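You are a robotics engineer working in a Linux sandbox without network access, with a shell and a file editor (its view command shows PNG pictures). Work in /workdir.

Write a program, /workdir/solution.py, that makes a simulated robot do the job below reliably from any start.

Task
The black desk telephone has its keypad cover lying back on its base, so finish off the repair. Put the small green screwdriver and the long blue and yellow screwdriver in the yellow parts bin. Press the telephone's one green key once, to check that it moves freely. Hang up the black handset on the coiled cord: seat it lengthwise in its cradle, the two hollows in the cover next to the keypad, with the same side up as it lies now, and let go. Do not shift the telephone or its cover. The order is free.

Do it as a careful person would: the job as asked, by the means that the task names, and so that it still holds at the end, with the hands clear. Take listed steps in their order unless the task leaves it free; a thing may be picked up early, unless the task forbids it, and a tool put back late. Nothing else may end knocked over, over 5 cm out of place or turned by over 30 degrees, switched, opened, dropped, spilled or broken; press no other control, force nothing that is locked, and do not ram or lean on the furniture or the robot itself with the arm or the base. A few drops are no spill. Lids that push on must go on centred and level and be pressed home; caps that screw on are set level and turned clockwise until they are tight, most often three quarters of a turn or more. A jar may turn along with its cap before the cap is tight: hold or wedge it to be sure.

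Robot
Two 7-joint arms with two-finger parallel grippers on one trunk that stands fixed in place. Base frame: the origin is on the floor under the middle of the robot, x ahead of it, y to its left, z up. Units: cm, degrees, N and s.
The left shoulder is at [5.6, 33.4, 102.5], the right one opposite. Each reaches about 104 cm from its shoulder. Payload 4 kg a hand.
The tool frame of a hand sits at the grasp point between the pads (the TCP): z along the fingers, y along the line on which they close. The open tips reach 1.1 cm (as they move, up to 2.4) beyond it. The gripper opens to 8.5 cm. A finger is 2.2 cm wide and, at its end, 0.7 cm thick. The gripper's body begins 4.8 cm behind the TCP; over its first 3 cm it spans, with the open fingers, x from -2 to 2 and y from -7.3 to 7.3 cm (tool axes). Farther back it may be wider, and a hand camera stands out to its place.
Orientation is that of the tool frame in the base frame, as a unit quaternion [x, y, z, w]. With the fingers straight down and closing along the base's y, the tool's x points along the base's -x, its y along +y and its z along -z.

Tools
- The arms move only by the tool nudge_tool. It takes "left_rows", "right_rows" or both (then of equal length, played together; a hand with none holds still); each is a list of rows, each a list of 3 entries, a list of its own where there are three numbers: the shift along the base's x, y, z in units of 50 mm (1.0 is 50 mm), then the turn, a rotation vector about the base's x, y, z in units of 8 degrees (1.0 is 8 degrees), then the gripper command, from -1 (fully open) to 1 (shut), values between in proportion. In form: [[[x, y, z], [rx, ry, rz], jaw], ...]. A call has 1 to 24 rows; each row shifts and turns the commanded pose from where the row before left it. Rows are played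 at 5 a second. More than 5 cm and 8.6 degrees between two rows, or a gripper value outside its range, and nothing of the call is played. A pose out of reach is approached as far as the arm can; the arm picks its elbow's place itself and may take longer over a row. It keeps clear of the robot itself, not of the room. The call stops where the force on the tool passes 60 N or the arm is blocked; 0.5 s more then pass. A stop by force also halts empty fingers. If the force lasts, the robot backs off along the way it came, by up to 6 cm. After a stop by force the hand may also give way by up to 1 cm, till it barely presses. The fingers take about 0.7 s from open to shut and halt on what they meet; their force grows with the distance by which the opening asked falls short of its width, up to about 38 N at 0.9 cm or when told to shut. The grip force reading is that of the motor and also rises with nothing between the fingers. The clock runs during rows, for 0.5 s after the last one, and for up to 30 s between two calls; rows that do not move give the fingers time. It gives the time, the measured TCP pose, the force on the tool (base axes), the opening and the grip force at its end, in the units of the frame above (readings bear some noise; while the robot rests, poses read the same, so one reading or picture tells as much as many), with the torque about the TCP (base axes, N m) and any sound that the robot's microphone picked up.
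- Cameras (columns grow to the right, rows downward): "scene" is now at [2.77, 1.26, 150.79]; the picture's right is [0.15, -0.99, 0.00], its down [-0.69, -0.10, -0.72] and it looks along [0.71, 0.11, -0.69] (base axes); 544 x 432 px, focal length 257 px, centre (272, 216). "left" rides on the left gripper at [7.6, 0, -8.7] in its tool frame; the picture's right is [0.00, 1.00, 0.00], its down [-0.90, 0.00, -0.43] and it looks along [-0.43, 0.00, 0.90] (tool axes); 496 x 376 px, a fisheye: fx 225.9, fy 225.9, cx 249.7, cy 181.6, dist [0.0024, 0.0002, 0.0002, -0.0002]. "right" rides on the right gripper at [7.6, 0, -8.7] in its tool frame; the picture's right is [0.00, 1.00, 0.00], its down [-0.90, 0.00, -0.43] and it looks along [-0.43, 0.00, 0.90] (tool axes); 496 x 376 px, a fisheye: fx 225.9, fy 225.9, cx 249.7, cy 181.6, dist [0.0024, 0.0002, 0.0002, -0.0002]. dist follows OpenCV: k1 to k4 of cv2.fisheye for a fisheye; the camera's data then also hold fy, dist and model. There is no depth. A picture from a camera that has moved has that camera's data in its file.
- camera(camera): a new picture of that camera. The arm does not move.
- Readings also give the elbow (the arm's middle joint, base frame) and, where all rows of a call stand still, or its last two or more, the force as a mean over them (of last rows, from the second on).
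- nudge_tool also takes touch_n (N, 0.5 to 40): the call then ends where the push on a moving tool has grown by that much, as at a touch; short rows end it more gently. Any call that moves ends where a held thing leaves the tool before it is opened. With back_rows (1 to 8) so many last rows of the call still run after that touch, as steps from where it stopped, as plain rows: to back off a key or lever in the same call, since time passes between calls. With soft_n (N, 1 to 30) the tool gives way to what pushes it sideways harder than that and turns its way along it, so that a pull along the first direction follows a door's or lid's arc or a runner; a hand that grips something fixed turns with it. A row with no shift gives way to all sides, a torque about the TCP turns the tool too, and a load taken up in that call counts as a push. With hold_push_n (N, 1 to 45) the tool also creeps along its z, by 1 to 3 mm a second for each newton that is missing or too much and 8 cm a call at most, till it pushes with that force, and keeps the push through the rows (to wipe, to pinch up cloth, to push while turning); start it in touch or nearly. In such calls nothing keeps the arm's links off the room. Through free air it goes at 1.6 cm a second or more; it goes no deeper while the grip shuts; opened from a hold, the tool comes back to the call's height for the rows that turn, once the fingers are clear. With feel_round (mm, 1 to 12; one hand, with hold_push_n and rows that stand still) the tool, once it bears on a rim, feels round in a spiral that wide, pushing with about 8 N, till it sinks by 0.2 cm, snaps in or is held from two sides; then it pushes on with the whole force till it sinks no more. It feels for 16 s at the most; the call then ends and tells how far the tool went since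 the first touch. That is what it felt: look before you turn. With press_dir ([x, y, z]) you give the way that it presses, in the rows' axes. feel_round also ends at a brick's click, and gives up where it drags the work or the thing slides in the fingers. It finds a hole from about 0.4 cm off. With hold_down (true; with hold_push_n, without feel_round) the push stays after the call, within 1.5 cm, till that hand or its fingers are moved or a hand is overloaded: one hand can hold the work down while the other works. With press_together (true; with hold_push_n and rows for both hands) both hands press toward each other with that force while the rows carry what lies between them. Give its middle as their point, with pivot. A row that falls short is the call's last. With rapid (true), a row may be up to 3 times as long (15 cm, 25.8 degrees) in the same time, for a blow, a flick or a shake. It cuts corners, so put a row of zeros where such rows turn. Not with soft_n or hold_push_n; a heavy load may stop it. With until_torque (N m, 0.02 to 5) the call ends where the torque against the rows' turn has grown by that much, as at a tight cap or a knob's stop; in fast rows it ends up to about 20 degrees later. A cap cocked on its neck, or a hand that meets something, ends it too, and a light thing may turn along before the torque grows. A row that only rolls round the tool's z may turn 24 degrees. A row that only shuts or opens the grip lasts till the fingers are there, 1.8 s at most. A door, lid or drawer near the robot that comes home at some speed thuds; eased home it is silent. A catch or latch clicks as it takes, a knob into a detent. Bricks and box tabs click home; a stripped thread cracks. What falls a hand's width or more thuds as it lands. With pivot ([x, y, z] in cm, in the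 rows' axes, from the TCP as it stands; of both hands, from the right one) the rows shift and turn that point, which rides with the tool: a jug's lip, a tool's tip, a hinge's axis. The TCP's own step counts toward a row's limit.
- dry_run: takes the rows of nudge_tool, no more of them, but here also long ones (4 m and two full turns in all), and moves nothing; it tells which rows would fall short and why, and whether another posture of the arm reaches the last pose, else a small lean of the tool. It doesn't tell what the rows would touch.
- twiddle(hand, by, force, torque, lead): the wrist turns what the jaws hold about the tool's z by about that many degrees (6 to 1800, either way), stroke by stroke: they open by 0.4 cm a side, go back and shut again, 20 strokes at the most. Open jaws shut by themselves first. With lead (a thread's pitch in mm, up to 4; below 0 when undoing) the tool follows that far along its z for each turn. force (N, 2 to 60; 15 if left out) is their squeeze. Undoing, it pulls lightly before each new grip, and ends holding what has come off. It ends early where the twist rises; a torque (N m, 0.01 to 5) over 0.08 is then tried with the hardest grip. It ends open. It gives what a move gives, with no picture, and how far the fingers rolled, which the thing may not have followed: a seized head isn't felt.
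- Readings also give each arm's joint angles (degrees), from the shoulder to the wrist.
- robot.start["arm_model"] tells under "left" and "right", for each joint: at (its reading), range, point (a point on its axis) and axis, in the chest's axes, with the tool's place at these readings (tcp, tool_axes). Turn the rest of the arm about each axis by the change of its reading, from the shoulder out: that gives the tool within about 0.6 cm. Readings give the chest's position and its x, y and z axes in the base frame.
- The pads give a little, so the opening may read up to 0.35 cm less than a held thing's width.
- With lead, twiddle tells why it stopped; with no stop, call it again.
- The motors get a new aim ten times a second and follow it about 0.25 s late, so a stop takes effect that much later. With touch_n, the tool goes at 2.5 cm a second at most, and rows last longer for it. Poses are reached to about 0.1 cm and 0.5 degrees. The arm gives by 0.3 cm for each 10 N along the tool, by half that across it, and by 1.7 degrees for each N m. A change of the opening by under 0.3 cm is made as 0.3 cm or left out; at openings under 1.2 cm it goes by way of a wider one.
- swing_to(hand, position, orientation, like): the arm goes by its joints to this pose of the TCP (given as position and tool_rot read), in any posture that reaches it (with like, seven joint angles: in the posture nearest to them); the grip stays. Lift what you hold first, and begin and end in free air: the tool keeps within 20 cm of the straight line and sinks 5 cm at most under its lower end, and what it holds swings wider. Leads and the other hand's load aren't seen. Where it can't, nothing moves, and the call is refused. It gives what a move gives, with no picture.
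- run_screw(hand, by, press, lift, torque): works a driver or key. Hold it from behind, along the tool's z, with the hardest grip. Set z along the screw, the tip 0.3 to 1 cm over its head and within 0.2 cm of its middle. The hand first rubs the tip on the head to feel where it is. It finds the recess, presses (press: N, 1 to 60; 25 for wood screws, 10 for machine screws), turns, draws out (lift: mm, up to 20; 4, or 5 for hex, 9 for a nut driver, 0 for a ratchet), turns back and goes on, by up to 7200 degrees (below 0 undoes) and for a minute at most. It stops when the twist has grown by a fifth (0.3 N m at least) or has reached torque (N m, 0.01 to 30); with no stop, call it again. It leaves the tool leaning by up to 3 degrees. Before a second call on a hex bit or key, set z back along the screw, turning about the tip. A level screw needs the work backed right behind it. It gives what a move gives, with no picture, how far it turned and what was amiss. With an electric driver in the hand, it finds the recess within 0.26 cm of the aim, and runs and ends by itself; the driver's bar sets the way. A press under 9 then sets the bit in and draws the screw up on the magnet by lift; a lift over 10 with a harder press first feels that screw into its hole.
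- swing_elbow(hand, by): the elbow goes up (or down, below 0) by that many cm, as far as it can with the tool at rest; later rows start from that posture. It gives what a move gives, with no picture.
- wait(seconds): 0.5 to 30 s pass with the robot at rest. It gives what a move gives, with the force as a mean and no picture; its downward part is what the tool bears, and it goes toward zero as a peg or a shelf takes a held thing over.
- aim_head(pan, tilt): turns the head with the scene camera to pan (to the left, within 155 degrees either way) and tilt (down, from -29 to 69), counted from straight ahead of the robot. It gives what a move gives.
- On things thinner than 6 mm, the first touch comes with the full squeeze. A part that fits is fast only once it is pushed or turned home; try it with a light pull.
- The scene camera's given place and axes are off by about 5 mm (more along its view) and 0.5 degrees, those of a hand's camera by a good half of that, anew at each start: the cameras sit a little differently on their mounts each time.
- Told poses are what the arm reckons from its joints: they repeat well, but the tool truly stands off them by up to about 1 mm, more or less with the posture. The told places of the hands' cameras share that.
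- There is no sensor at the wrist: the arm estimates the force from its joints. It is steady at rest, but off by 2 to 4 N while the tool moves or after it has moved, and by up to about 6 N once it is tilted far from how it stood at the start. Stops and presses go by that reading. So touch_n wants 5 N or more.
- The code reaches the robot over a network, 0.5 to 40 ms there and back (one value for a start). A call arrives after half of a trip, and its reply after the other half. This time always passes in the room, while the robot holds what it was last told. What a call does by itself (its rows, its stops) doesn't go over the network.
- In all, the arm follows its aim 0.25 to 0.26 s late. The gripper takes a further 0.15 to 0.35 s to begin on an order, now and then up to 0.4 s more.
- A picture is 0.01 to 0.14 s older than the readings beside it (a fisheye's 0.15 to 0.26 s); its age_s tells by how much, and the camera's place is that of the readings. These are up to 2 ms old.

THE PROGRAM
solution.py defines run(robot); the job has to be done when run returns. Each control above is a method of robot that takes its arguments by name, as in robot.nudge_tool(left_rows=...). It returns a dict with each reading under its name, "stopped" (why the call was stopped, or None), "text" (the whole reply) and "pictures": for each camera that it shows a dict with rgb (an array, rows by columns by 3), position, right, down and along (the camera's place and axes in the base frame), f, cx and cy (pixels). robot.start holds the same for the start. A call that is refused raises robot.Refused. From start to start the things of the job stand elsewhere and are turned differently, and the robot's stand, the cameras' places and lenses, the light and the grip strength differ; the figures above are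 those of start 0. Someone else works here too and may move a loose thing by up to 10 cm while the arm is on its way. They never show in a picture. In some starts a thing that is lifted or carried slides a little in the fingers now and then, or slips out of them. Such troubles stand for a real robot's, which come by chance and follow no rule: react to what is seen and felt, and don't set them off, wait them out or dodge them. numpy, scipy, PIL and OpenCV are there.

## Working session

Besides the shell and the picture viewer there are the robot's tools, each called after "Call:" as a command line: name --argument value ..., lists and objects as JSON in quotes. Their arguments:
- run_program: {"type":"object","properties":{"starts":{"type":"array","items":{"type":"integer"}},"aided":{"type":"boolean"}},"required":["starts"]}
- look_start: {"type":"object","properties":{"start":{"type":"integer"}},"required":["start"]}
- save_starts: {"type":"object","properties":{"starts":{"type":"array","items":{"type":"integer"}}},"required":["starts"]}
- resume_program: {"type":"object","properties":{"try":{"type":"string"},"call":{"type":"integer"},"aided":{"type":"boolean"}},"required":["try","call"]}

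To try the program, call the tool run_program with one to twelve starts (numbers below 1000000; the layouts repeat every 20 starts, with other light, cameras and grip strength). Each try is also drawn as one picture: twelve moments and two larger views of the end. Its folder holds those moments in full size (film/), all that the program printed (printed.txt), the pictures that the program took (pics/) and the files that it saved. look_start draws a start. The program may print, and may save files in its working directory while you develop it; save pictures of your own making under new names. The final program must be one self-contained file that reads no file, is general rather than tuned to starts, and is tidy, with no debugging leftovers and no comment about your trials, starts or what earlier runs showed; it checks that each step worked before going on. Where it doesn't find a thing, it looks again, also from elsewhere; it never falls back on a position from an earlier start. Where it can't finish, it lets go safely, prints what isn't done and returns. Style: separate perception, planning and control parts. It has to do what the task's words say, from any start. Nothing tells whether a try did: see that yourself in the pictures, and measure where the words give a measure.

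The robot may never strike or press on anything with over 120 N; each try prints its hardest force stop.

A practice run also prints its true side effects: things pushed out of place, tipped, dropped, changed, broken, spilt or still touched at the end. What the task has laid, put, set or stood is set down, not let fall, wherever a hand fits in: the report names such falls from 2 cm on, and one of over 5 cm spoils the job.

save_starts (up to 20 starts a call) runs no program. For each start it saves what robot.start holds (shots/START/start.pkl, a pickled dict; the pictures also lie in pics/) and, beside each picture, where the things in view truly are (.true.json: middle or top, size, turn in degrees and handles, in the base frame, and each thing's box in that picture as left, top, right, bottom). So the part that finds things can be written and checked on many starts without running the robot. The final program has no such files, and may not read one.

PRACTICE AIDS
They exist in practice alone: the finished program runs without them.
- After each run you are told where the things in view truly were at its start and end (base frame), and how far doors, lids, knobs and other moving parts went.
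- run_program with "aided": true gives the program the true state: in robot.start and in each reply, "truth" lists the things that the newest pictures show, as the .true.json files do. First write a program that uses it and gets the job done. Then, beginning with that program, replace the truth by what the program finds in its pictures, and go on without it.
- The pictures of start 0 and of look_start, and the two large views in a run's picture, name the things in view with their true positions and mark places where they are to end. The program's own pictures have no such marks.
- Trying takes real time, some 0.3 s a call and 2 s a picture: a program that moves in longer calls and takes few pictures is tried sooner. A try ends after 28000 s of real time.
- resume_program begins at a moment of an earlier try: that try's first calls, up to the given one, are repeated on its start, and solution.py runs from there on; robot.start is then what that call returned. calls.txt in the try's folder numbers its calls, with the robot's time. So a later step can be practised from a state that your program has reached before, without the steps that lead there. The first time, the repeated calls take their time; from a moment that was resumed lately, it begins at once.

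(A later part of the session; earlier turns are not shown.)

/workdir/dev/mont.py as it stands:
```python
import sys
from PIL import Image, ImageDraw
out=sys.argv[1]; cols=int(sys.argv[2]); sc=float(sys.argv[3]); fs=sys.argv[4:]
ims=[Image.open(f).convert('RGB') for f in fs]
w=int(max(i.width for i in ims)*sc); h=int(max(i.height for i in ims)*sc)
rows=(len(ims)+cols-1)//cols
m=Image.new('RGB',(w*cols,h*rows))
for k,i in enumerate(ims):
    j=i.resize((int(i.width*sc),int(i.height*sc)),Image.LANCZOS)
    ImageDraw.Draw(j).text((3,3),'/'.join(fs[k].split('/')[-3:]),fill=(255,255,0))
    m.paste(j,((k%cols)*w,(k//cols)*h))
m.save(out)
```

```bash
cd /workdir && sed -n 1480,1980p solution.py
```

```text
        if not arrived:
            self.aim = self.pose
        return arrived

    def travel(self, poses):
        """Follows the poses through free air, keeping the elbow up."""
        for first in range(0, len(poses), 18):
            if not self.reaches(poses[first:first + 18]):
                raise Setback(f"the {self.side} arm did not get through: {self.readings['stopped'] or 'out of reach'}")
            if len(poses) > 9 and abs(self.read("joint angles")[2]) > 20.0:
                self.call("swing_elbow", hand=self.side, by=15.0)

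    def glide(self, goal, step=2.5):
        if not within(self.aim, goal, 0.02, 0.1):
            self.travel(self.reach.path(self.aim, goal, step)[1:])

    def head_for(self, goal, step, **options):
        """Goes straight toward a goal as far as it can; returns whether it arrived."""
        return within(self.aim, goal, 0.02, 0.1) or self.reaches(self.reach.path(self.aim, goal, step)[1:], **options)

    def feel_toward(self, goal):
        """Moves slowly, ending at a touch; returns how far the goal is still off."""
        self.head_for(goal, 0.5, touch_n=TOUCH)
        return apart(self.pose, goal)[0]

    def press(self, pose, direction, depths, most):
        """Steps to depths along a direction, up to a push of most newtons or just past a click; returns the latter."""
        clicks, resting = self.clicks, self.read("wrist_force")
        for depth in depths:
            clicked = self.clicks > clicks
            ran = self.follow([shift(*(depth * direction)) @ pose] * 3)
            if clicked or not ran or (resting - self.read("wrist_force")) @ direction > most:
                break
        return self.clicks > clicks

    def swing(self, goal):
        """Takes the empty hand through free air to a pose, into the posture with the elbow high."""
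        stopped = self.call("swing_to", hand=self.side, position=list(origin(goal)),
                            orientation=list(rotation_of(goal).as_quat()), like=list(self.reach.joints(goal)))
        self.aim = self.pose
        if stopped:
            raise Setback(f"the {self.side} arm was stopped: {stopped}")

    def set_opening(self, opening):
        jaw = float(np.clip(1.0 - 2.0 * opening / WIDE_OPEN, -1.0, 1.0))
        if jaw != self.jaw:
            self.jaw = jaw
            self.play([[[0, 0, 0], [0, 0, 0], jaw]] * 3)

    def withdraw(self):
        """Takes the empty hand straight up as far as it reaches, on to the swing level, and opens it there."""
        rises = np.arange(SWING_LEVEL - lowest(self.aim, hand_points(WIDE_OPEN)), 0.5, -1.0)
        if len(rises):
            possible = np.isfinite(self.reach.strain(shift(z=rises) @ self.aim)) | (rises < APPROACH)
            self.head_for(shift(z=rises[possible][0]) @ self.aim, 1.5)
            if not self.head_for(self.reach.raised(self.aim), 3.5):
                self.draw_in()
        self.set_opening(WIDE_OPEN)

    def draw_in(self):
        """Takes the hand straight back to its place by the shoulder, without turning it."""
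        self.head_for(rigid(origin(self.home), rotation_of(self.aim)), 3.5)

    def park(self):
        if not self.parked:
            self.withdraw()
            self.swing(self.home)


@dataclass
class Load:
    """A thing in a hand."""
    arm: Arm
    shape: Shape
    grasp: Grasp

    @property
    def pose(self):
        return self.arm.pose @ self.grasp.hold

    @property
    def points(self):
        return np.vstack([hand_points(self.grasp.width), mapped(self.grasp.hold, self.shape.edges)])

    @property
    def gripped(self):
        return self.arm.width > 0.4 * self.grasp.width


# ======================================================================================
# The job
# ======================================================================================

ROUNDS = 3
TRIES = 4
HANDOVER_COST = 3.0  # of laying a screwdriver down on its way to the bin and taking it anew


class Job:
    def __init__(self, robot):
        self.robot, readings = robot, dict(robot.start)
        self.arms = {side: Arm(robot, side, readings) for side in ("left", "right")}
        self.reaches = [arm.reach for arm in self.arms.values()]
        self.scene = Scene()
        self.load = None
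        self.failed_grasps = []
        self.laid_in_bin, self.seen_in_bin = set(), set()
        self.key_pressed = self.hung_up = False

    # ---- looking ----

    def bring(self, side, pose):
        """Swings one hand to a pose above the bench, with the other one parked."""
        for arm in self.arms.values():
            if arm.side != side:
                arm.park()
        arm = self.arms[side]
        arm.withdraw()
        if not within(arm.pose, pose, 1.0, 1.0):
            arm.swing(pose)
        return arm

    def look_at(self, target, solid, reaches=None, **wishes):
        """Points a hand's camera at a spot, past all but the thing looked for; returns the arm and its picture."""
        parked = [arm.side for arm in self.arms.values() if arm.parked]
        obstacles = Obstacles(self.scene, solid, inside_bin=self.scene.over(BIN, target))
        side, pose = plan_view(reaches or self.reaches, parked, target, obstacles, **wishes)
        if side is None:
            raise Setback("no hand can look there")
        arm = self.bring(side, pose)
        return arm, arm.look()

    def survey(self):
        """Gets the arms out of the head camera's way, finds the large things with it and readies the hands' cameras."""
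        for arm in self.arms.values():
            arm.draw_in()
            arm.park()
        pan, tilt = self.robot.start["head pan, tilt"]
        for aside in (0, 20, -20):
            if aside:
                self.arms["left"].call("aim_head", pan=pan + aside, tilt=tilt)
            view = View(self.robot.camera(camera="scene")["pictures"]["scene"])
            if all([solid in self.scene.poses or self.scene.locate(view, solid) for solid in (PHONE, BIN, HANDSET)]):
                break
        self.require(PHONE)
        for arm in self.arms.values():
            self.calibrate(arm)

    def find(self, solid):
        """Has a hand's camera look at a thing from close by, searching the bench if need be."""
        for spot in plan_search(self.scene, solid):
            for _ in range(2):
                try:
                    _, view = self.look_at(spot, solid)
                except Setback:
                    break
                shows = self.scene.locate(view, solid)
                self.scene.take_in(view, solid)
                if not shows:
                    break
                looked_at, spot = spot, plan_search(self.scene, solid)[0]
                if norm(spot - looked_at) < 8.0:
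                    return
        raise Setback(f"the {solid.name} is not to be seen")

    def require(self, *solids):
        for solid in solids:
            if solid not in self.scene.poses:
                self.find(solid)

    def measure_keypad(self, arm, view):
        mount_errors = self.scene.measure_keypad(arm.side, view)
        for side, mount_error in (mount_errors or {}).items():
            self.arms[side].mount_error = mount_error
        return mount_errors is not None

    def calibrate(self, arm):
        """Looks at the keypad from several sides, which tells how the hand's camera sits on its mount."""
        if arm.calibrated:
            return
        views = []
        for swivel, distance in ((-60.0, 25.0), (60.0, 25.0), (0.0, 36.0)):
            keypad = origin(self.scene.poses[PHONE] @ PHONE.KEYPAD)
            views.append(self.look_at(keypad, PHONE, [arm.reach], distance=distance, swivel=swivel)[1])
            arm.calibrated |= self.measure_keypad(arm, views[-1])
        self.scene.map_clutter(*(view.remounted(arm.mount_error) for view in views))

    # ---- taking and carrying ----

    def grasps(self, shape):
        grasps = plan_taking(self.scene, shape, self.reaches)
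        for grasp in grasps:
            grasp.cost += 0.5 * sum(within(grasp.tool, failed, 0.7, 10.0) for failed in self.failed_grasps)
        return grasps

    def refine(self, arm, shape, grasp):
        """The same style of grasp by a new picture, or None if the thing is no longer there."""
        before, view = self.scene.poses[shape], arm.look()
        if not self.scene.locate(view, shape) or not within(self.scene.poses[shape], before, 2.5, 15.0):
            return None
        self.scene.locate(view, BIN)
        self.scene.map_clutter(view)
        return min((new for new in self.grasps(shape) if new.style[:3] == grasp.style[:3]),
                   key=lambda new: new.cost + abs(new.style[3] - grasp.style[3]), default=None)

    def push_free(self, shape):
        """Pushes a screwdriver along whatever it lies too close to for a grasp."""
        on_table = shape is not HANDSET and not self.scene.in_bin(shape)
        push = plan_push(self.scene, shape, self.reaches) if on_table else Push()
        if push.side is None:
            raise Setback(f"no hand can take the {shape.name} where it lies")
        arm = self.bring(push.side, self.arms[push.side].reach.raised(push.start))
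        arm.set_opening(0.0)
        arm.glide(shift(z=APPROACH) @ push.start)
        if arm.feel_toward(push.start) < 0.5 and arm.feel_toward(push.stroke @ push.start) < 2.0:
            self.scene.lay(shape, push.stroke @ self.scene.poses[shape])
        arm.withdraw()

    def hover_over(self, shape, onward_cost):
        """Brings a hand straight above a thing; returns the grasp, or None if it has to be planned anew."""
        self.find(shape)
        grasp, _ = choose_grasp(self.grasps(shape), onward_cost)
        if grasp is None:
            self.push_free(shape)
            return None
        arm = self.arms[grasp.side]
        self.calibrate(arm)
        self.bring(arm.side, arm.reach.raised(grasp.tool))
        for _ in range(1 if grasp.on_shaft else 2):  # fingers that are nearly shut would hide the handle
            if (grasp := self.refine(arm, shape, grasp)) is None:
                return None
            arm.set_opening(grasp.opening)
            arm.glide(shift(z=OVER_RIM if self.scene.in_bin(shape) else APPROACH) @ grasp.tool)
        return grasp

    def close_on(self, shape, grasp):
        """Goes down around a thing and shuts the fingers; returns whether they hold it."""
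        arm, expected = self.arms[grasp.side], self.scene.poses[shape]
        if arm.feel_toward(grasp.entering(grasp.opening)) > 0.45:
            self.failed_grasps.append(grasp.tool)
            return False
        seen, fit = refit_lying(arm.look(), shape, expected)
        hard_to_see = grasp.on_shaft or self.scene.on_phone(shape)
        if not hard_to_see and (fit < 0.45 or apart(seen, expected)[0] > 1.3):
            self.failed_grasps.append(grasp.tool)
            return False
        for opening in np.arange(grasp.opening - 1.2, grasp.width + 1.4, -1.2):
            arm.glide(min(arm.aim, grasp.entering(opening), key=lambda pose: -origin(pose)[2]))
            arm.set_opening(opening)
            arm.glide(grasp.entering(opening))
        arm.glide(grasp.tool)
        arm.set_opening(0.0)
        if abs(arm.width - grasp.width) < min(0.5, 0.6 * grasp.width):
            return True
        self.failed_grasps.append(grasp.tool)
        arm.set_opening(grasp.opening)
        return False

    def pick_up(self, shape, onward_cost):
        for _ in range(TRIES):
            grasp = self.hover_over(shape, onward_cost)
            if grasp is None or not self.close_on(shape, grasp):
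                continue
            arm = self.arms[grasp.side]
            in_the_open = None if shape is HANDSET else plan_drag(self.scene, shape, grasp, arm.reach)
            self.load, pose = Load(arm, shape, grasp), self.scene.poses.pop(shape)
            if in_the_open is None:
                arm.glide(way_up(self.scene, shape, pose) @ grasp.tool, 1.5)
                return
            arm.feel_toward(in_the_open)
            self.let_go(NARROW_GAP)
        raise Setback(f"the fingers did not get hold of the {shape.name}")

    def look_at_load(self):
        """Sees how the thing now sits in the fingers; returns the picture without it."""
        load = self.load
        view = load.arm.look()
        behind = self.scene.pieces(PHONE) if load.shape is HANDSET else []
        pose, fit = fit_held(view.without(behind), load.shape, load.pose, load.grasp.style[1])
        if not load.gripped or fit < 0.25:
            raise Setback(f"the {load.shape.name} is not in the fingers as it was taken")
        if fit > 0.55:
            load.grasp.hold = inv(load.arm.pose) @ pose
        return view.without(pieces_of(load.shape, load.pose))

    def carry(self, goal):
        arm = self.load.arm
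        poses = plan_carry(arm.reach, arm.aim, goal, self.load.points, Obstacles(self.scene))
        arm.glide(poses[0], 2.0)
        arm.travel(poses[1:])
        arm.glide(goal, 2.0)

    def let_go(self, gap=RELEASE_GAP):
        load, self.load = self.load, None
        self.scene.lay(load.shape, load.pose)
        load.arm.set_opening(load.grasp.width + gap)
        load.arm.withdraw()

    def lay_on_table(self, tool):
        self.carry(shift(z=APPROACH) @ tool)
        self.load.arm.feel_toward(tool)
        self.let_go()

    def recover(self):
        """After a setback: a thing still in the hand goes back to where it was taken, and the hands go up."""
        if (load := self.load) is not None:
            load.arm.call("wait", seconds=1.0)
            self.failed_grasps.append(load.grasp.tool)
            with contextlib.suppress(Setback):
                if load.gripped:
                    self.lay_on_table(load.grasp.tool)
            with contextlib.suppress(Setback):
                if self.load is not None and load.gripped:
                    load.arm.feel_toward(shift(z=TABLE - lowest(load.arm.aim, load.points)) @ load.arm.aim)
            if self.load is not None:
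                self.let_go()
        for arm in self.arms.values():
            arm.withdraw()

    # ---- the key ----

    def press_key(self):
        self.require(PHONE)
        side, on_key = plan_press(self.scene.poses[PHONE], self.reaches, Obstacles(self.scene, PHONE))
        if side is None:
            raise Setback("the green key is out of reach")
        arm = self.arms[side]
        self.calibrate(arm)

        def over_key(height):
            return self.scene.poses[PHONE] @ PHONE.GREEN_KEY @ shift(z=height) @ on_key

        self.bring(side, arm.reach.raised(over_key(0.0)))
        arm.glide(over_key(5.0))
        if not (arm.calibrated and self.measure_keypad(arm, arm.look())):
            raise Setback("the keypad does not show from close by")
        arm.set_opening(0.0)
        arm.glide(over_key(0.6), 1.5)
        inward = origin(over_key(-1.0)) - origin(over_key(0.0))
        self.key_pressed = arm.press(over_key(0.0), inward, np.arange(-0.15, 1.0, 0.15), 8.0)
        arm.withdraw()
        if not self.key_pressed:
            raise Setback("the green key did not click")

    # ---- the screwdrivers ----

    def into_bin(self, shape, grasp, near=None):
        return plan_into_bin(self.scene, shape, grasp, self.arms[grasp.side].reach, near)

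    def lower_into_bin(self, dearest):
        """Returns whether the screwdriver was laid in the bin; if not, it is still in the hand."""
        load, arm = self.load, self.load.arm
        self.look_at_load()
        plan = self.into_bin(load.shape, load.grasp)
        if plan.cost > dearest:
            return False
        self.carry(plan.above)
        for attempt in range(TRIES):
            if not self.scene.locate(self.look_at_load(), BIN):
                return False
            before, plan = plan, self.into_bin(load.shape, load.grasp, plan.tool)
            if plan.cost > dearest + 1.5:
                return False
            self.carry(plan.above)
            if not within(plan.tool, before.tool, 3.0, 15.0):
                continue
            past_ledge = shift(z=APPROACH - OVER_RIM) @ plan.above
            if (all(arm.feel_toward(pose) < 0.5 for pose in (past_ledge, shift(z=APPROACH) @ plan.tool))
                    and arm.feel_toward(plan.tool) < 1.4 + 0.5 * attempt):
                self.let_go()
                return True
            arm.glide(shift(z=max(origin(past_ledge)[2] - origin(arm.aim)[2], 0.0)) @ arm.aim, 1.0)
            arm.glide(past_ledge, 1.0)
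            arm.glide(plan.above, 1.0)
        return False

    def hand_over(self):
        """Lays the screwdriver on the table in such a way that a new grasp gets it into the bin."""
        load, obstacles, costs = self.load, Obstacles(self.scene), {}

        def to_bin(grasp):
            if grasp.style not in costs:
                costs[grasp.style] = self.into_bin(load.shape, grasp).cost
            return costs[grasp.style]

        def onward_cost(lying):
            return choose_grasp(plan_grasps(load.shape, lying, self.reaches, obstacles, PLAIN_FIT), to_bin)[1]

        plan = plan_onto_table(self.scene, load.shape, load.grasp, load.arm.reach, onward_cost)
        if plan.tool is None:
            raise Setback(f"there is no room to lay the {load.shape.name} down")
        self.lay_on_table(plan.tool)

    def check_bin(self):
        for _ in range(2):
            _, view = self.look_at(origin(self.scene.poses[BIN]), BIN, distance=36.0)
            if self.scene.locate(view, BIN):
                self.scene.take_in(view, BIN)
                self.seen_in_bin = self.scene.look_into_bin(view)
                self.laid_in_bin &= self.seen_in_bin
                return
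            self.find(BIN)
        raise Setback("the inside of the bin is not to be seen")

    def stowed(self, shape):
        return shape in self.laid_in_bin & self.seen_in_bin

    def stow(self, shape):
        """Lays a screwdriver in the bin; one that has merely dropped in may be propped up, and is taken anew."""
        self.require(PHONE, BIN)
        for dearest in HANDOVER_COST + np.arange(TRIES + 1):
            self.check_bin()
            if self.stowed(shape):
                return
            self.pick_up(shape, lambda grasp, most=dearest: min(self.into_bin(shape, grasp).cost, most))
            if self.lower_into_bin(dearest + 0.5):
                self.laid_in_bin.add(shape)
            else:
                self.hand_over()
        raise Setback(f"the {shape.name} does not go into the bin")

    # ---- the handset ----

    def onto_cradle(self, grasp):
        obstacles = Obstacles(self.scene, HANDSET, clutter_weight=0.0)
        return plan_onto_cradle(grasp, self.arms[grasp.side].reach, self.scene.poses[PHONE], obstacles)

    def seat_handset(self, tool):
        """Sets the handset down and loosens the grip; if the hook is not down then, it is gripped again."""
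        arm, clicks = self.load.arm, self.load.arm.clicks
        if arm.feel_toward(shift(z=2.0) @ tool) > 0.3:
            return False
        arm.press(tool, np.array((0.0, 0.0, -1.0)), np.arange(-1.6, 1.3, 0.2), 6.0)
        if origin(arm.pose)[2] > origin(tool)[2] + 0.5:
            return False
        arm.set_opening(self.load.grasp.width + RELEASE_GAP)
        hook_down = (arm.clicks - clicks) % 2 == 1
        if not hook_down:
            arm.set_opening(0.0)
        return hook_down

    def hang_up(self):
        self.require(PHONE)
        self.pick_up(HANDSET, lambda grasp: self.onto_cradle(grasp).cost)
        load, arm, phone = self.load, self.load.arm, self.scene.poses[PHONE]
        for pose in plan_turn_round(arm.reach, arm.aim, self.onto_cradle(load.grasp).tool, phone, load.points):
            self.carry(pose)
        for _ in range(TRIES):
            # Beside the telephone the handset stands out against the table, and the keypad shows.
            self.carry(beside(phone, self.onto_cradle(load.grasp).above, 11.0))
            self.measure_keypad(arm, self.look_at_load())
            plan = self.onto_cradle(load.grasp)
            self.carry(plan.above)
            if self.seat_handset(plan.tool):
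                self.let_go()
                self.scene.poses[HANDSET] = plan.thing
                return self.check_cradle()
            arm.glide(plan.above, 1.5)
        raise Setback("the handset did not settle on the hook")

    def check_cradle(self):
        for swivel in (0.0, 45.0, -45.0):
            keypad = origin(self.scene.poses[PHONE] @ PHONE.KEYPAD)
            arm, view = self.look_at(keypad, PHONE, distance=28.0, swivel=swivel)
            if self.measure_keypad(arm, view) and shows_hung_up(view, self.scene.poses[PHONE]):
                self.hung_up = True
                return
        raise Setback("the handset does not show in the cradle")

    # ---- all of it ----

    def open_steps(self):
        steps = (("press the green key", self.key_pressed, self.press_key),
                 ("put the green screwdriver in the bin", self.stowed(GREEN), lambda: self.stow(GREEN)),
                 ("put the blue screwdriver in the bin", self.stowed(BLUE), lambda: self.stow(BLUE)),
                 ("hang up the handset", self.hung_up, self.hang_up))
        return {name: step for name, done, step in steps if not done}

    def attempt(self, name, step):
        """Returns whether a step ran through; after a setback the hands are empty and clear again."""
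        try:
            step()
            return True
        except (Setback, ValueError, LookupError, cv2.error) as setback:
            print(f"Could not {name}: {setback}")
            with contextlib.suppress(Setback):
                self.recover()
            return False

    def work(self):
        self.attempt("survey the bench", self.survey)
        for _ in range(ROUNDS):
            for name, step in self.open_steps().items():
                any(self.attempt(name, step) for _ in range(3))
        for arm in self.arms.values():
            self.attempt("park an arm", arm.park)
        print("Not done: " + "; ".join(self.open_steps()) if self.open_steps() else "Done.")


def run(robot):
    Job(robot).work()
```

Call:
run_program --starts '[115,116,117,118,121,122,123,127,130,144]'

```text
start 115: the program ran to its end; ended at 390 s after 182 calls; force stops 0; side effects: none; picture: runs/053_start115/film.png
truly, at the start (base frame, cm): green screwdriver middle [74.0, 16.8, 75.6], turned -175.0 degrees; parts bin middle [67.5, 29.3, 81.2], turned -45.0 degrees; blue screwdriver middle [76.6, -11.2, 75.9], turned -141.0 degrees; telephone handset middle [47.8, 14.1, 77.0], turned 166.0 degrees; handset cradle top [60.4, -2.8, 77.7], turned -45.0 degrees; strip of black tape middle [41.2, 1.5, 75.0], turned -45.0 degrees; telephone cover middle [65.0, -5.7, 78.0], turned -45.0 degrees; telephone base middle [66.7, -4.2, 76.7], turned -46.0 degrees; coiled cord middle [53.4, 17.6, 75.5]
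truly, at the end (base frame, cm): green screwdriver middle [63.3, 26.1, 76.0], turned -98.0 degrees; parts bin middle [67.5, 29.3, 81.3], turned -45.0 degrees; blue screwdriver middle [67.6, 28.9, 76.3], turned -106.0 degrees; speaker key middle [64.8, -14.8, 78.2], slid to -0.0 (shut 0.0, open 0.2); telephone handset middle [60.3, -3.0, 79.7], turned -45.0 degrees; handset cradle top [60.4, -2.8, 77.7], turned -45.0 degrees
truly, parts that move: multimeter dial turns from 0 (shut) to 90 (open) degrees: -0 at the start, -0 to -0 on the way, -0 at the end; glue gun trigger slides from 0 (shut) to 11 (open) mm: -0 at the start, -0 to -0 on the way, -0 at the end; speaker key slides from 0 (shut) to 2 (open) mm: -0 at the start, -0 to 1.5 on the way, -0 at the end; two key slides from 0 (shut) to 2 (open) mm: -0 at the start, -0 to -0 on the way, -0 at the end; hold key slides from 0 (shut) to 2 (open) mm: -0 at the start, -0 to -0 on the way, -0 at the end; three key slides from 0 (shut) to 2 (open) mm: -0 at the start, -0 to -0 on the way, -0 at the end; five key slides from 0 (shut) to 2 (open) mm: -0 at the start, -0 to -0 on the way, -0 at the end; memory one key slides from 0 (shut) to 2 (open) mm: -0 at the start, -0 to -0 on the way, -0 at the end
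Done.

start 116: the program ran to its end; ended at 425 s after 198 calls; force stops 0; side effects: none; picture: runs/053_start116/film.png
truly, at the start (base frame, cm): green screwdriver middle [72.6, 12.5, 75.6], turned -166.0 degrees; parts bin middle [64.0, 25.8, 81.2], turned -45.0 degrees; blue screwdriver middle [73.1, -14.7, 75.9], turned -141.0 degrees; telephone handset middle [44.3, 10.5, 77.0], turned 166.0 degrees; handset cradle top [56.9, -6.3, 77.7], turned -45.0 degrees; coiled cord middle [49.8, 14.0, 75.5]; strip of black tape middle [37.7, -2.0, 75.0], turned -45.0 degrees
truly, at the end (base frame, cm): green screwdriver middle [59.5, 22.9, 76.0], turned -96.0 degrees; parts bin middle [64.0, 25.8, 81.3], turned -45.0 degrees; blue screwdriver middle [63.2, 25.6, 76.3], turned -105.0 degrees; speaker key middle [61.2, -18.4, 78.2], slid to -0.0 (shut 0.0, open 0.2); telephone handset middle [56.6, -6.4, 79.7], turned -46.0 degrees; handset cradle top [56.9, -6.3, 77.7], turned -45.0 degrees
truly, parts that move: speaker key slides from 0 (shut) to 2 (open) mm: -0 at the start, -0 to 1.5 on the way, -0 at the end; hold key slides from 0 (shut) to 2 (open) mm: -0 at the start, -0 to -0 on the way, -0 at the end; mute key slides from 0 (shut) to 2 (open) mm: -0 at the start, -0 to -0 on the way, -0 at the end; exit key slides from 0 (shut) to 2 (open) mm: -0 at the start, -0 to -0 on the way, -0 at the end; memory one key slides from 0 (shut) to 2 (open) mm: -0 at the start, -0 to -0 on the way, -0 at the end; two key slides from 0 (shut) to 2 (open) mm: -0 at the start, -0 to -0 on the way, -0 at the end; volume key slides from 0 (shut) to 2 (open) mm: -0 at the start, -0 to -0 on the way, -0 at the end; delete key slides from 0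 (shut) to 2 (open) mm: -0 at the start, -0 to -0 on the way, -0 at the end
Done.

start 117: the program ran to its end; ended at 409 s after 188 calls; force stops 0; side effects: none; picture: runs/053_start117/film.png
truly, at the start (base frame, cm): green screwdriver middle [71.7, 0.3, 75.6], turned -132.0 degrees; parts bin middle [60.4, 22.3, 81.2], turned -45.0 degrees; blue screwdriver middle [69.5, -18.2, 75.9], turned -141.0 degrees; telephone handset middle [40.8, 7.0, 77.0], turned 166.0 degrees; handset cradle top [53.4, -9.8, 77.7], turned -45.0 degrees; zero key middle [54.4, -18.6, 78.2], slid to -0.0 (shut 0.0, open 0.2); coiled cord middle [46.3, 10.5, 75.5]; telephone cover middle [57.9, -12.8, 78.0], turned -45.0 degrees; hook switch middle [58.3, -4.9, 78.6], slid to -0.0 (shut 0.0, open 0.6); strip of black tape middle [34.1, -5.5, 75.0], turned -45.0 degrees; telephone base middle [59.6, -11.3, 76.7], turned -46.0 degrees
truly, at the end (base frame, cm): green screwdriver middle [56.6, 19.7, 76.0], turned -85.0 degrees; parts bin middle [60.4, 22.3, 81.3], turned -45.0 degrees; blue screwdriver middle [60.7, 22.3, 76.3], turned -105.0 degrees; speaker key middle [57.7, -21.9, 78.2], slid to -0.0 (shut 0.0, open 0.2); telephone handset middle [53.4, -10.2, 79.7], turned -45.0 degrees; handset cradle top [53.3, -9.8, 77.7], turned -45.0 degrees
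truly, parts that move: zero key slides from 0 (shut) to 2 (open) mm: -0 at the start, -0 to -0 on the way, -0 at the end; hook switch slides from 0 (shut) to 6 (open) mm: -0 at the start, -0 to -0 on the way, -0 at the end; multimeter dial turns from 0 (shut) to 90 (open) degrees: -0 at the start, -0 to -0 on the way, -0 at the end; glue gun trigger slides from 0 (shut) to 11 (open) mm: -0 at the start, -0 to -0 on the way, -0 at the end; speaker key slides from 0 (shut) to 2 (open) mm: -0 at the start, -0 to 1.5 on the way, -0 at the end; memory one key slides from 0 (shut) to 2 (open) mm: -0 at the start, -0 to -0 on the way, -0 at the end; hold key slides from 0 (shut) to 2 (open) mm: -0 at the start, -0 to -0 on the way, -0 at the end; two key slides from 0 (shut) to 2 (open) mm: -0 at the start, -0 to -0 on the way, -0 at the end
Done.

start 118: the program ran to its end; ended at 368 s after 162 calls; force stops 0; side effects: none; picture: runs/053_start118/film.png
truly, at the start (base frame, cm): green screwdriver middle [65.2, 8.9, 75.6], turned 64.0 degrees; parts bin middle [56.9, 25.8, 81.2], turned -45.0 degrees; blue screwdriver middle [66.0, -14.7, 75.9], turned -141.0 degrees; telephone handset middle [37.2, 10.6, 77.0], turned 166.0 degrees; handset cradle top [49.8, -6.3, 77.7], turned -45.0 degrees; star key middle [49.2, -13.5, 78.2], slid to -0.0 (shut 0.0, open 0.2); seven key middle [50.5, -12.2, 78.3], slid to -0.0 (shut 0.0, open 0.2); four key middle [51.8, -10.9, 78.5], slid to -0.0 (shut 0.0, open 0.2); one key middle [53.1, -9.7, 78.7], slid to -0.0 (shut 0.0, open 0.2); five key middle [53.4, -12.5, 78.5], slid to -0.0 (shut 0.0, open 0.2); telephone cover middle [54.4, -9.2, 78.0], turned -45.0 degrees; telephone base middle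 [56.1, -7.7, 76.7], turned -46.0 degrees; coiled cord middle [42.7, 14.0, 75.5]; strip of black tape middle [30.6, -2.0, 75.0], turned -45.0 degrees; smartphone middle [66.7, -25.1, 79.5], turned -40.0 degrees
truly, at the end (base frame, cm): green screwdriver middle [52.4, 22.8, 76.0], turned -96.0 degrees; parts bin middle [56.9, 25.8, 81.2], turned -45.0 degrees; blue screwdriver middle [57.8, 26.1, 76.3], turned 76.0 degrees; speaker key middle [54.2, -18.3, 78.2], slid to -0.0 (shut 0.0, open 0.2); telephone handset middle [49.6, -6.6, 79.7], turned -45.0 degrees; handset cradle top [49.8, -6.3, 77.7], turned -45.0 degrees
truly, parts that move: star key slides from 0 (shut) to 2 (open) mm: -0 at the start, -0 to -0 on the way, -0 at the end; seven key slides from 0 (shut) to 2 (open) mm: -0 at the start, -0 to -0 on the way, -0 at the end; four key slides from 0 (shut) to 2 (open) mm: -0 at the start, -0 to -0 on the way, -0 at the end; one key slides from 0 (shut) to 2 (open) mm: -0 at the start, -0 to -0 on the way, -0 at the end; five key slides from 0 (shut) to 2 (open) mm: -0 at the start, -0 to -0 on the way, -0 at the end; glue gun trigger slides from 0 (shut) to 11 (open) mm: -0 at the start, -0 to -0 on the way, -0 at the end; speaker key slides from 0 (shut) to 2 (open) mm: -0 at the start, -0 to 1.5 on the way, -0 at the end; two key slides from 0 (shut) to 2 (open) mm: -0 at the start, -0 to -0 on the way, -0 at the end
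Done.

start 121: the program ran to its end; ended at 531 s after 253 calls; force stops 0; side effects: none; picture: runs/053_start121/film.png
truly, at the start (base frame, cm): green screwdriver middle [77.4, 28.4, 75.6], turned 36.0 degrees; parts bin middle [64.0, 32.9, 81.2], turned -45.0 degrees; blue screwdriver middle [73.1, -7.6, 75.9], turned -141.0 degrees; speaker key middle [61.3, -11.3, 78.2], slid to -0.0 (shut 0.0, open 0.2); telephone handset middle [44.3, 17.6, 77.0], turned 166.0 degrees; handset cradle top [56.9, 0.8, 77.7], turned -45.0 degrees; star key middle [56.3, -6.4, 78.2], slid to -0.0 (shut 0.0, open 0.2); seven key middle [57.6, -5.2, 78.3], slid to -0.0 (shut 0.0, open 0.2); zero key middle [57.9, -8.0, 78.2], slid to -0.0 (shut 0.0, open 0.2); four key middle [58.9, -3.9, 78.5], slid to -0.0 (shut 0.0, open 0.2); eight key middle [59.2, -6.7, 78.3], slid to -0.0 (shut 0.0, open 0.2); hash key middle [59.5, -9.6, 78.2], slid to -0.0 (shut 0.0, open 0.2); five key middle [60.5, -5.4, 78.5], slid to -0.0 (shut 0.0, open 0.2); one key middle [60.2, -2.6, 78.7], slid to -0.0 (shut 0.0, open 0.2); nine key middle [60.7, -8.3, 78.3], slid to -0.0 (shut 0.0, open 0.2); two key middle [61.8, -4.2, 78.7], slid to -0.0 (shut 0.0, open 0.2)
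truly, at the end (base frame, cm): green screwdriver middle [64.9, 25.4, 76.0], turned 42.0 degrees; parts bin middle [64.0, 32.9, 81.2], turned -45.0 degrees; blue screwdriver middle [64.6, 33.4, 76.3], turned 14.0 degrees; speaker key middle [61.3, -11.3, 78.2], slid to -0.0 (shut 0.0, open 0.2); telephone handset middle [56.6, 0.6, 79.7], turned -44.0 degrees; handset cradle top [56.9, 0.8, 77.7], turned -45.0 degrees
truly, parts that move: speaker key slides from 0 (shut) to 2 (open) mm: -0 at the start, -0 to 1.5 on the way, -0 at the end; star key slides from 0 (shut) to 2 (open) mm: -0 at the start, -0 to -0 on the way, -0 at the end; seven key slides from 0 (shut) to 2 (open) mm: -0 at the start, -0 to -0 on the way, -0 at the end; zero key slides from 0 (shut) to 2 (open) mm: -0 at the start, -0 to -0 on the way, -0 at the end; four key slides from 0 (shut) to 2 (open) mm: -0 at the start, -0 to -0 on the way, -0 at the end; eight key slides from 0 (shut) to 2 (open) mm: -0 at the start, -0 to -0 on the way, -0 at the end; hash key slides from 0 (shut) to 2 (open) mm: -0 at the start, -0 to -0 on the way, -0 at the end; five key slides from 0 (shut) to 2 (open) mm: -0 at the start, -0 to -0 on the way, -0 at the end
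Could not put the green screwdriver in the bin: it slipped out of the fingers
Could not put the green screwdriver in the bin: no hand can take the green screwdriver where it lies
Could not put the green screwdriver in the bin: no hand can take the green screwdriver where it lies
Could not put the green screwdriver in the bin: no hand can take the green screwdriver where it lies
Could not put the green screwdriver in the bin: no hand can take the green screwdriver where it lies
Could not put the green screwdriver in the bin: no hand can take the green screwdriver where it lies
Could not put the green screwdriver in the bin: no hand can take the green screwdriver where it lies
Could not put the green screwdriver in the bin: no hand can take the green screwdriver where it lies
Could not put the green screwdriver in the bin: no hand can take the green screwdriver where it lies
Not done: put the green screwdriver in the bin

start 122: the program ran to its end; ended at 578 s after 263 calls; force stops 0; side effects: none; picture: runs/053_start122/film.png
truly, at the start (base frame, cm): green screwdriver middle [69.9, 17.7, 75.6], turned 135.0 degrees; parts bin middle [56.9, 25.8, 81.2], turned -45.0 degrees; blue screwdriver middle [66.0, -14.7, 75.9], turned -141.0 degrees; telephone handset middle [37.2, 10.6, 77.0], turned 166.0 degrees; handset cradle top [49.8, -6.3, 77.7], turned -45.0 degrees; star key middle [49.2, -13.5, 78.2], slid to -0.0 (shut 0.0, open 0.2); seven key middle [50.5, -12.2, 78.3], slid to -0.0 (shut 0.0, open 0.2); zero key middle [50.8, -15.1, 78.2], slid to -0.0 (shut 0.0, open 0.2); eight key middle [52.1, -13.8, 78.3], slid to -0.0 (shut 0.0, open 0.2); four key middle [51.8, -10.9, 78.5], slid to -0.0 (shut 0.0, open 0.2); hash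 key middle [52.4, -16.7, 78.2], slid to -0.0 (shut 0.0, open 0.2); five key middle [53.4, -12.5, 78.5], slid to -0.0 (shut 0.0, open 0.2); one key middle [53.1, -9.7, 78.7], slid to -0.0 (shut 0.0, open 0.2); two key middle [54.7, -11.2, 78.7], slid to -0.0 (shut 0.0, open 0.2); six key middle [55.0, -14.1, 78.5], slid to -0.0 (shut 0.0, open 0.2); coiled cord middle [42.7, 14.0, 75.5]
truly, at the end (base frame, cm): green screwdriver middle [52.4, 22.9, 76.0], turned -96.0 degrees; parts bin middle [56.9, 25.8, 81.3], turned -45.0 degrees; blue screwdriver middle [56.4, 25.1, 76.3], turned -107.0 degrees; speaker key middle [54.1, -18.4, 78.2], slid to -0.0 (shut 0.0, open 0.2); telephone handset middle [49.6, -6.5, 79.7], turned -46.0 degrees; handset cradle top [49.8, -6.3, 77.7], turned -45.0 degrees
truly, parts that move: star key slides from 0 (shut) to 2 (open) mm: -0 at the start, -0 to -0 on the way, -0 at the end; seven key slides from 0 (shut) to 2 (open) mm: -0 at the start, -0 to -0 on the way, -0 at the end; zero key slides from 0 (shut) to 2 (open) mm: -0 at the start, -0 to -0 on the way, -0 at the end; eight key slides from 0 (shut) to 2 (open) mm: -0 at the start, -0 to -0 on the way, -0 at the end; four key slides from 0 (shut) to 2 (open) mm: -0 at the start, -0 to -0 on the way, -0 at the end; hash key slides from 0 (shut) to 2 (open) mm: -0 at the start, -0 to -0 on the way, -0 at the end; five key slides from 0 (shut) to 2 (open) mm: -0 at the start, -0 to -0 on the way, -0 at the end; one key slides from 0 (shut) to 2 (open) mm: -0 at the start, -0 to -0 on the way, -0 at the end
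Could not put the blue screwdriver in the bin: it slipped out of the fingers
Could not hang up the handset: it slipped out of the fingers
Done.

start 123: the program ran to its end; ended at 380 s after 184 calls; force stops 0; side effects: none; picture: runs/053_start123/film.png
truly, at the start (base frame, cm): green screwdriver middle [78.4, 0.2, 75.6], turned 21.0 degrees; parts bin middle [67.5, 15.2, 81.2], turned -45.0 degrees; blue screwdriver middle [76.6, -25.3, 75.9], turned -141.0 degrees; telephone handset middle [47.8, 0.0, 77.0], turned 166.0 degrees; handset cradle top [60.4, -16.9, 77.7], turned -45.0 degrees; strip of black tape middle [41.2, -12.6, 75.0], turned -45.0 degrees; telephone cover middle [65.0, -19.8, 78.0], turned -45.0 degrees; telephone base middle [66.7, -18.3, 76.7], turned -46.0 degrees
truly, at the end (base frame, cm): green screwdriver middle [67.6, 12.5, 76.0], turned 3.0 degrees; parts bin middle [67.5, 15.2, 81.2], turned -45.0 degrees; blue screwdriver middle [67.0, 16.0, 76.3], turned -165.0 degrees; speaker key middle [64.8, -28.9, 78.2], slid to -0.0 (shut 0.0, open 0.2); telephone handset middle [60.3, -17.2, 79.7], turned -45.0 degrees; handset cradle top [60.4, -16.9, 77.7], turned -45.0 degrees
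truly, parts that move: glue gun trigger slides from 0 (shut) to 11 (open) mm: -0 at the start, -0 to -0 on the way, -0 at the end; speaker key slides from 0 (shut) to 2 (open) mm: -0 at the start, -0 to 1.5 on the way, -0 at the end; mute key slides from 0 (shut) to 2 (open) mm: -0 at the start, -0 to -0 on the way, -0 at the end; one key slides from 0 (shut) to 2 (open) mm: -0 at the start, -0 to -0 on the way, -0 at the end; hold key slides from 0 (shut) to 2 (open) mm: -0 at the start, -0 to -0 on the way, -0 at the end; volume key slides from 0 (shut) to 2 (open) mm: -0 at the start, -0 to -0 on the way, -0 at the end; two key slides from 0 (shut) to 2 (open) mm: -0 at the start, -0 to -0 on the way, -0 at the end; exit key slides from 0 (shut) to 2 (open) mm: -0 at the start, -0 to -0 on the way, -0 at the end
Done.

start 127: the program ran to its end; ended at 469 s after 213 calls; force stops 0; side effects: none; picture: runs/053_start127/film.png
truly, at the start (base frame, cm): green screwdriver middle [76.4, 21.5, 75.6], turned 103.0 degrees; parts bin middle [67.5, 36.4, 81.2], turned -45.0 degrees; blue screwdriver middle [76.6, -4.1, 75.9], turned -141.0 degrees; telephone handset middle [47.8, 21.2, 77.0], turned 166.0 degrees; handset cradle top [60.4, 4.3, 77.7], turned -45.0 degrees; coiled cord middle [53.4, 24.6, 75.5]; strip of black tape middle [41.2, 8.6, 75.0], turned -45.0 degrees; telephone cover middle [65.0, 1.4, 78.0], turned -45.0 degrees
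truly, at the end (base frame, cm): green screwdriver middle [63.3, 32.1, 76.0], turned -76.0 degrees; parts bin middle [67.5, 36.4, 81.3], turned -45.0 degrees; blue screwdriver middle [67.4, 35.7, 76.3], turned -104.0 degrees; speaker key middle [64.8, -7.8, 78.2], slid to -0.0 (shut 0.0, open 0.2); telephone handset middle [60.4, 4.0, 79.7], turned -45.0 degrees; handset cradle top [60.4, 4.3, 77.7], turned -45.0 degrees
truly, parts that move: multimeter dial turns from 0 (shut) to 90 (open) degrees: -0 at the start, -0 to -0 on the way, -0 at the end; glue gun trigger slides from 0 (shut) to 11 (open) mm: -0 at the start, -0 to -0 on the way, -0 at the end; speaker key slides from 0 (shut) to 2 (open) mm: -0 at the start, -0 to 1.5 on the way, -0 at the end; delete key slides from 0 (shut) to 2 (open) mm: -0 at the start, -0 to -0 on the way, -0 at the end; memory one key slides from 0 (shut) to 2 (open) mm: -0 at the start, -0 to -0 on the way, -0 at the end; exit key slides from 0 (shut) to 2 (open) mm: -0 at the start, -0 to -0 on the way, -0 at the end; hold key slides from 0 (shut) to 2 (open) mm: -0 at the start, -0 to -0 on the way, -0 at the end; calls key slides from 0 (shut) to 2 (open) mm: -0 at the start, -0 to -0 on the way, -0 at the end
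Done.

start 130: the program ran to its end; ended at 446 s after 197 calls; force stops 0; side effects: none; picture: runs/053_start130/film.png
truly, at the start (base frame, cm): green screwdriver middle [78.4, 11.3, 75.6], turned 16.0 degrees; parts bin middle [71.1, 25.8, 81.2], turned -45.0 degrees; blue screwdriver middle [80.2, -14.7, 75.9], turned -141.0 degrees; telephone handset middle [51.4, 10.6, 77.0], turned 166.0 degrees; handset cradle top [64.0, -6.3, 77.7], turned -45.0 degrees; strip of black tape middle [44.7, -2.0, 75.0], turned -45.0 degrees; coiled cord middle [56.9, 14.0, 75.5]; telephone cover middle [68.5, -9.2, 78.0], turned -45.0 degrees
truly, at the end (base frame, cm): green screwdriver middle [67.4, 26.0, 76.0], turned 83.0 degrees; parts bin middle [71.1, 25.8, 81.2], turned -45.0 degrees; blue screwdriver middle [71.9, 25.0, 76.3], turned -108.0 degrees; speaker key middle [68.3, -18.3, 78.2], slid to -0.0 (shut 0.0, open 0.2); telephone handset middle [64.0, -6.4, 79.7], turned -45.0 degrees; handset cradle top [63.9, -6.3, 77.7], turned -45.0 degrees
truly, parts that move: glue gun trigger slides from 0 (shut) to 11 (open) mm: -0 at the start, -0 to -0 on the way, -0 at the end; speaker key slides from 0 (shut) to 2 (open) mm: -0 at the start, -0 to 1.5 on the way, -0 at the end; two key slides from 0 (shut) to 2 (open) mm: -0 at the start, -0 to -0 on the way, -0 at the end; hold key slides from 0 (shut) to 2 (open) mm: -0 at the start, -0 to -0 on the way, -0 at the end; one key slides from 0 (shut) to 2 (open) mm: -0 at the start, -0 to -0 on the way, -0 at the end; mute key slides from 0 (shut) to 2 (open) mm: -0 at the start, -0 to -0 on the way, -0 at the end; memory one key slides from 0 (shut) to 2 (open) mm: -0 at the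 start, -0 to -0 on the way, -0 at the end; five key slides from 0 (shut) to 2 (open) mm: -0 at the start, -0 to -0 on the way, -0 at the end
Done.

start 144: the program ran to its end; ended at 435 s after 197 calls; force stops 0; side effects: none; picture: runs/053_start144/film.png
truly, at the start (base frame, cm): green screwdriver middle [61.1, 13.8, 75.6], turned -131.0 degrees; parts bin middle [67.5, 36.4, 81.2], turned -45.0 degrees; blue screwdriver middle [76.6, -4.1, 75.9], turned -141.0 degrees; telephone handset middle [47.8, 21.2, 77.0], turned 166.0 degrees; handset cradle top [60.4, 4.3, 77.7], turned -45.0 degrees; telephone cover middle [65.0, 1.4, 78.0], turned -45.0 degrees; strip of black tape middle [41.2, 8.6, 75.0], turned -45.0 degrees; telephone base middle [66.7, 2.9, 76.7], turned -46.0 degrees; smartphone middle [77.3, -14.5, 79.5], turned -40.0 degrees
truly, at the end (base frame, cm): green screwdriver middle [65.9, 38.2, 76.0], turned 79.0 degrees; parts bin middle [67.5, 36.4, 81.3], turned -45.0 degrees; blue screwdriver middle [67.4, 36.1, 76.3], turned -105.0 degrees; speaker key middle [64.8, -7.7, 78.2], slid to -0.0 (shut 0.0, open 0.2); telephone handset middle [60.2, 4.0, 79.7], turned -45.0 degrees; handset cradle top [60.4, 4.3, 77.7], turned -45.0 degrees
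truly, parts that move: multimeter dial turns from 0 (shut) to 90 (open) degrees: -0 at the start, -0 to -0 on the way, -0 at the end; glue gun trigger slides from 0 (shut) to 11 (open) mm: -0 at the start, -0 to -0 on the way, -0 at the end; speaker key slides from 0 (shut) to 2 (open) mm: -0 at the start, -0 to 1.5 on the way, -0 at the end; memory one key slides from 0 (shut) to 2 (open) mm: -0 at the start, -0 to -0 on the way, -0 at the end; hold key slides from 0 (shut) to 2 (open) mm: -0 at the start, -0 to -0 on the way, -0 at the end; two key slides from 0 (shut) to 2 (open) mm: -0 at the start, -0 to -0 on the way, -0 at the end; three key slides from 0 (shut) to 2 (open) mm: -0 at the start, -0 to -0 on the way, -0 at the end; memory two key slides from 0 (shut) to 2 (open) mm: -0 at the start, -0 to -0 on the way, -0 at the end
Done.
```

View /workdir/runs/053_start121/film.png

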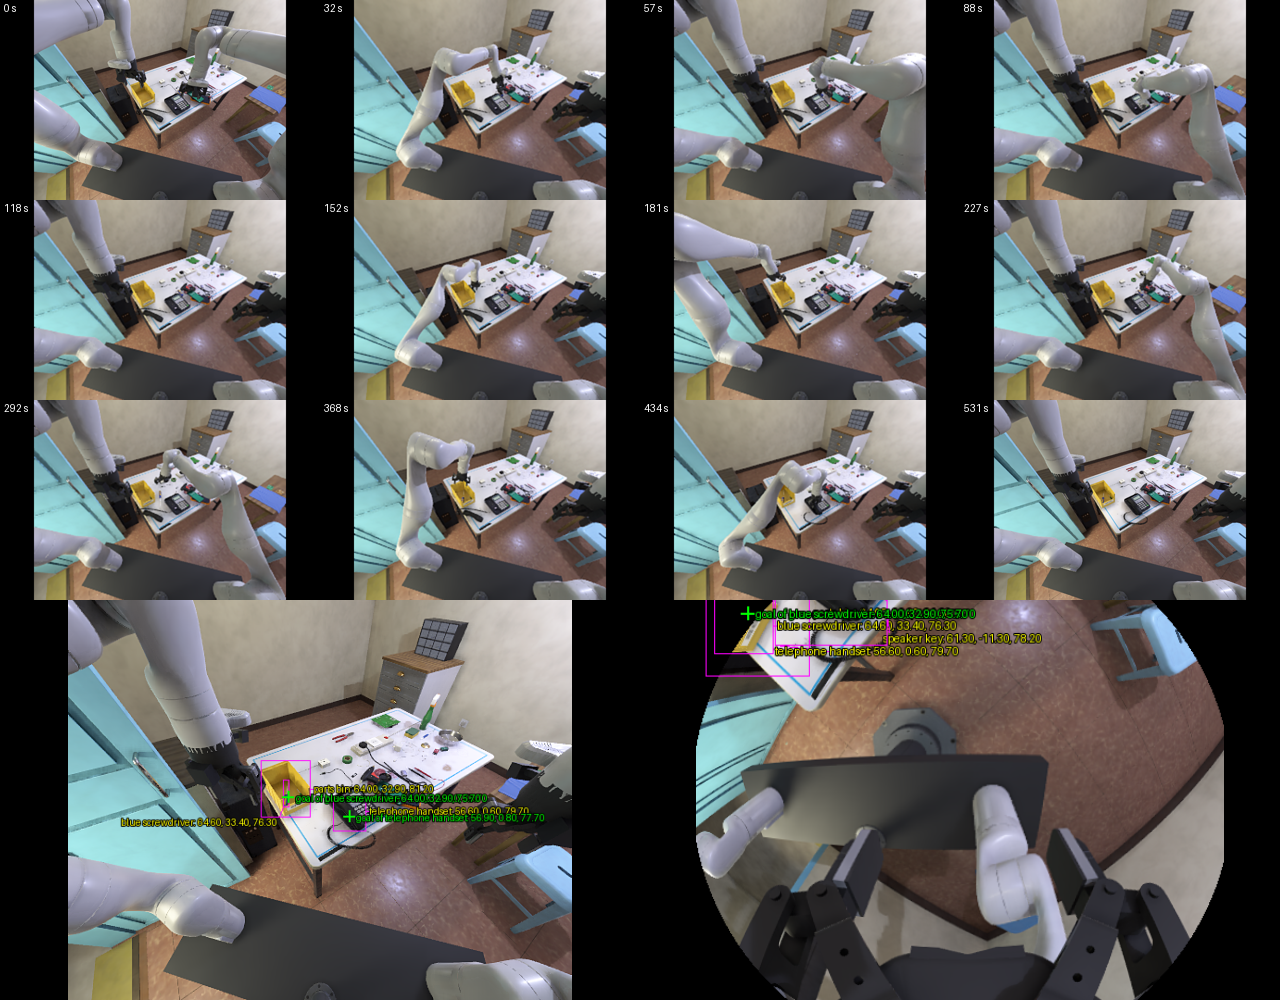

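```bash
cd /workdir/runs/053_start121 && ls; ls pics | grep png | tr '\n' ' '; echo; cut -c1-200 calls.txt | sed -n 55,125p
```

```text
calls.txt
film
film.png
pics
printed.txt
solution.py
000_left.png 000_right.png 000_scene.png 007_scene.png 011_left.png 015_left.png 019_left.png 024_right.png 028_right.png 032_right.png 037_right.png 053_right.png 056_right.png 061_left.png 066_left.png 074_left.png 088_left.png 093_left.png 105_left.png 108_left.png 112_left.png 115_left.png 119_left.png 122_left.png 127_right.png 132_right.png 138_right.png 142_right.png 146_right.png 151_right.png 155_right.png 165_right.png 169_right.png 174_left.png 178_left.png 183_left.png 188_left.png 196_left.png 207_left.png 210_left.png 213_left.png 218_left.png 222_left.png 233_left.png 252_left.png 255_left.png 259_left.png 262_left.png 265_left.png 268_left.png 272_left.png 275_left.png 278_left.png 281_left.png 285_left.png 288_left.png 291_left.png 
55 141.6 s nudge_tool
56 142.6 s wait
57 142.6 s camera
58 143.5 s nudge_tool
59 145.0 s nudge_tool
60 145.7 s nudge_tool
61 147.2 s nudge_tool
62 148.0 s nudge_tool
63 149.3 s nudge_tool
64 150.0 s nudge_tool
65 151.7 s nudge_tool
66 152.4 s nudge_tool
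67 154.2 s nudge_tool
68 156.1 s nudge_tool
69 157.1 s wait
70 157.1 s camera
71 158.8 s nudge_tool
72 161.1 s nudge_tool
73 162.2 s wait
74 162.2 s camera
75 163.2 s nudge_tool
76 166.9 s nudge_tool
77 170.3 s nudge_tool
78 171.8 s wait
79 173.3 s nudge_tool
80 176.7 s nudge_tool
81 178.6 s nudge_tool
82 180.5 s swing_to
83 181.5 s wait
84 181.6 s camera
85 183.9 s swing_to
86 184.9 s wait
87 184.9 s camera
88 190.5 s swing_to
89 191.5 s wait
90 191.5 s camera
91 194.7 s swing_to
92 195.7 s wait
93 195.8 s camera
94 201.8 s swing_to
95 202.8 s wait
96 202.8 s camera
97 207.9 s swing_to
98 208.9 s wait
99 208.9 s camera
100 215.9 s swing_to
101 219.8 s swing_to
102 220.8 s wait
103 220.8 s camera
104 225.6 s nudge_tool
105 227.3 s nudge_tool
106 228.3 s wait
107 228.3 s camera
108 231.7 s nudge_tool
109 232.5 s nudge_tool
110 234.5 s nudge_tool
111 236.6 s swing_to
112 237.7 s wait
113 237.7 s camera
114 243.4 s swing_to
115 244.5 s wait
116 244.5 s camera
117 249.5 s nudge_tool
118 251.2 s nudge_tool
119 252.3 s wait
120 252.3 s camera
121 255.8 s nudge_tool
122 260.6 s nudge_tool
123 261.6 s wait
124 261.6 s camera
125 263.3 s nudge_tool
```

```bash
cd /workdir/runs/053_start121/pics && python /workdir/dev/mont.py /workdir/view/a.png 3 1.0 088_left.png 093_left.png 105_left.png 108_left.png 288_left.png 291_left.png
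```

```text
(no output)
```

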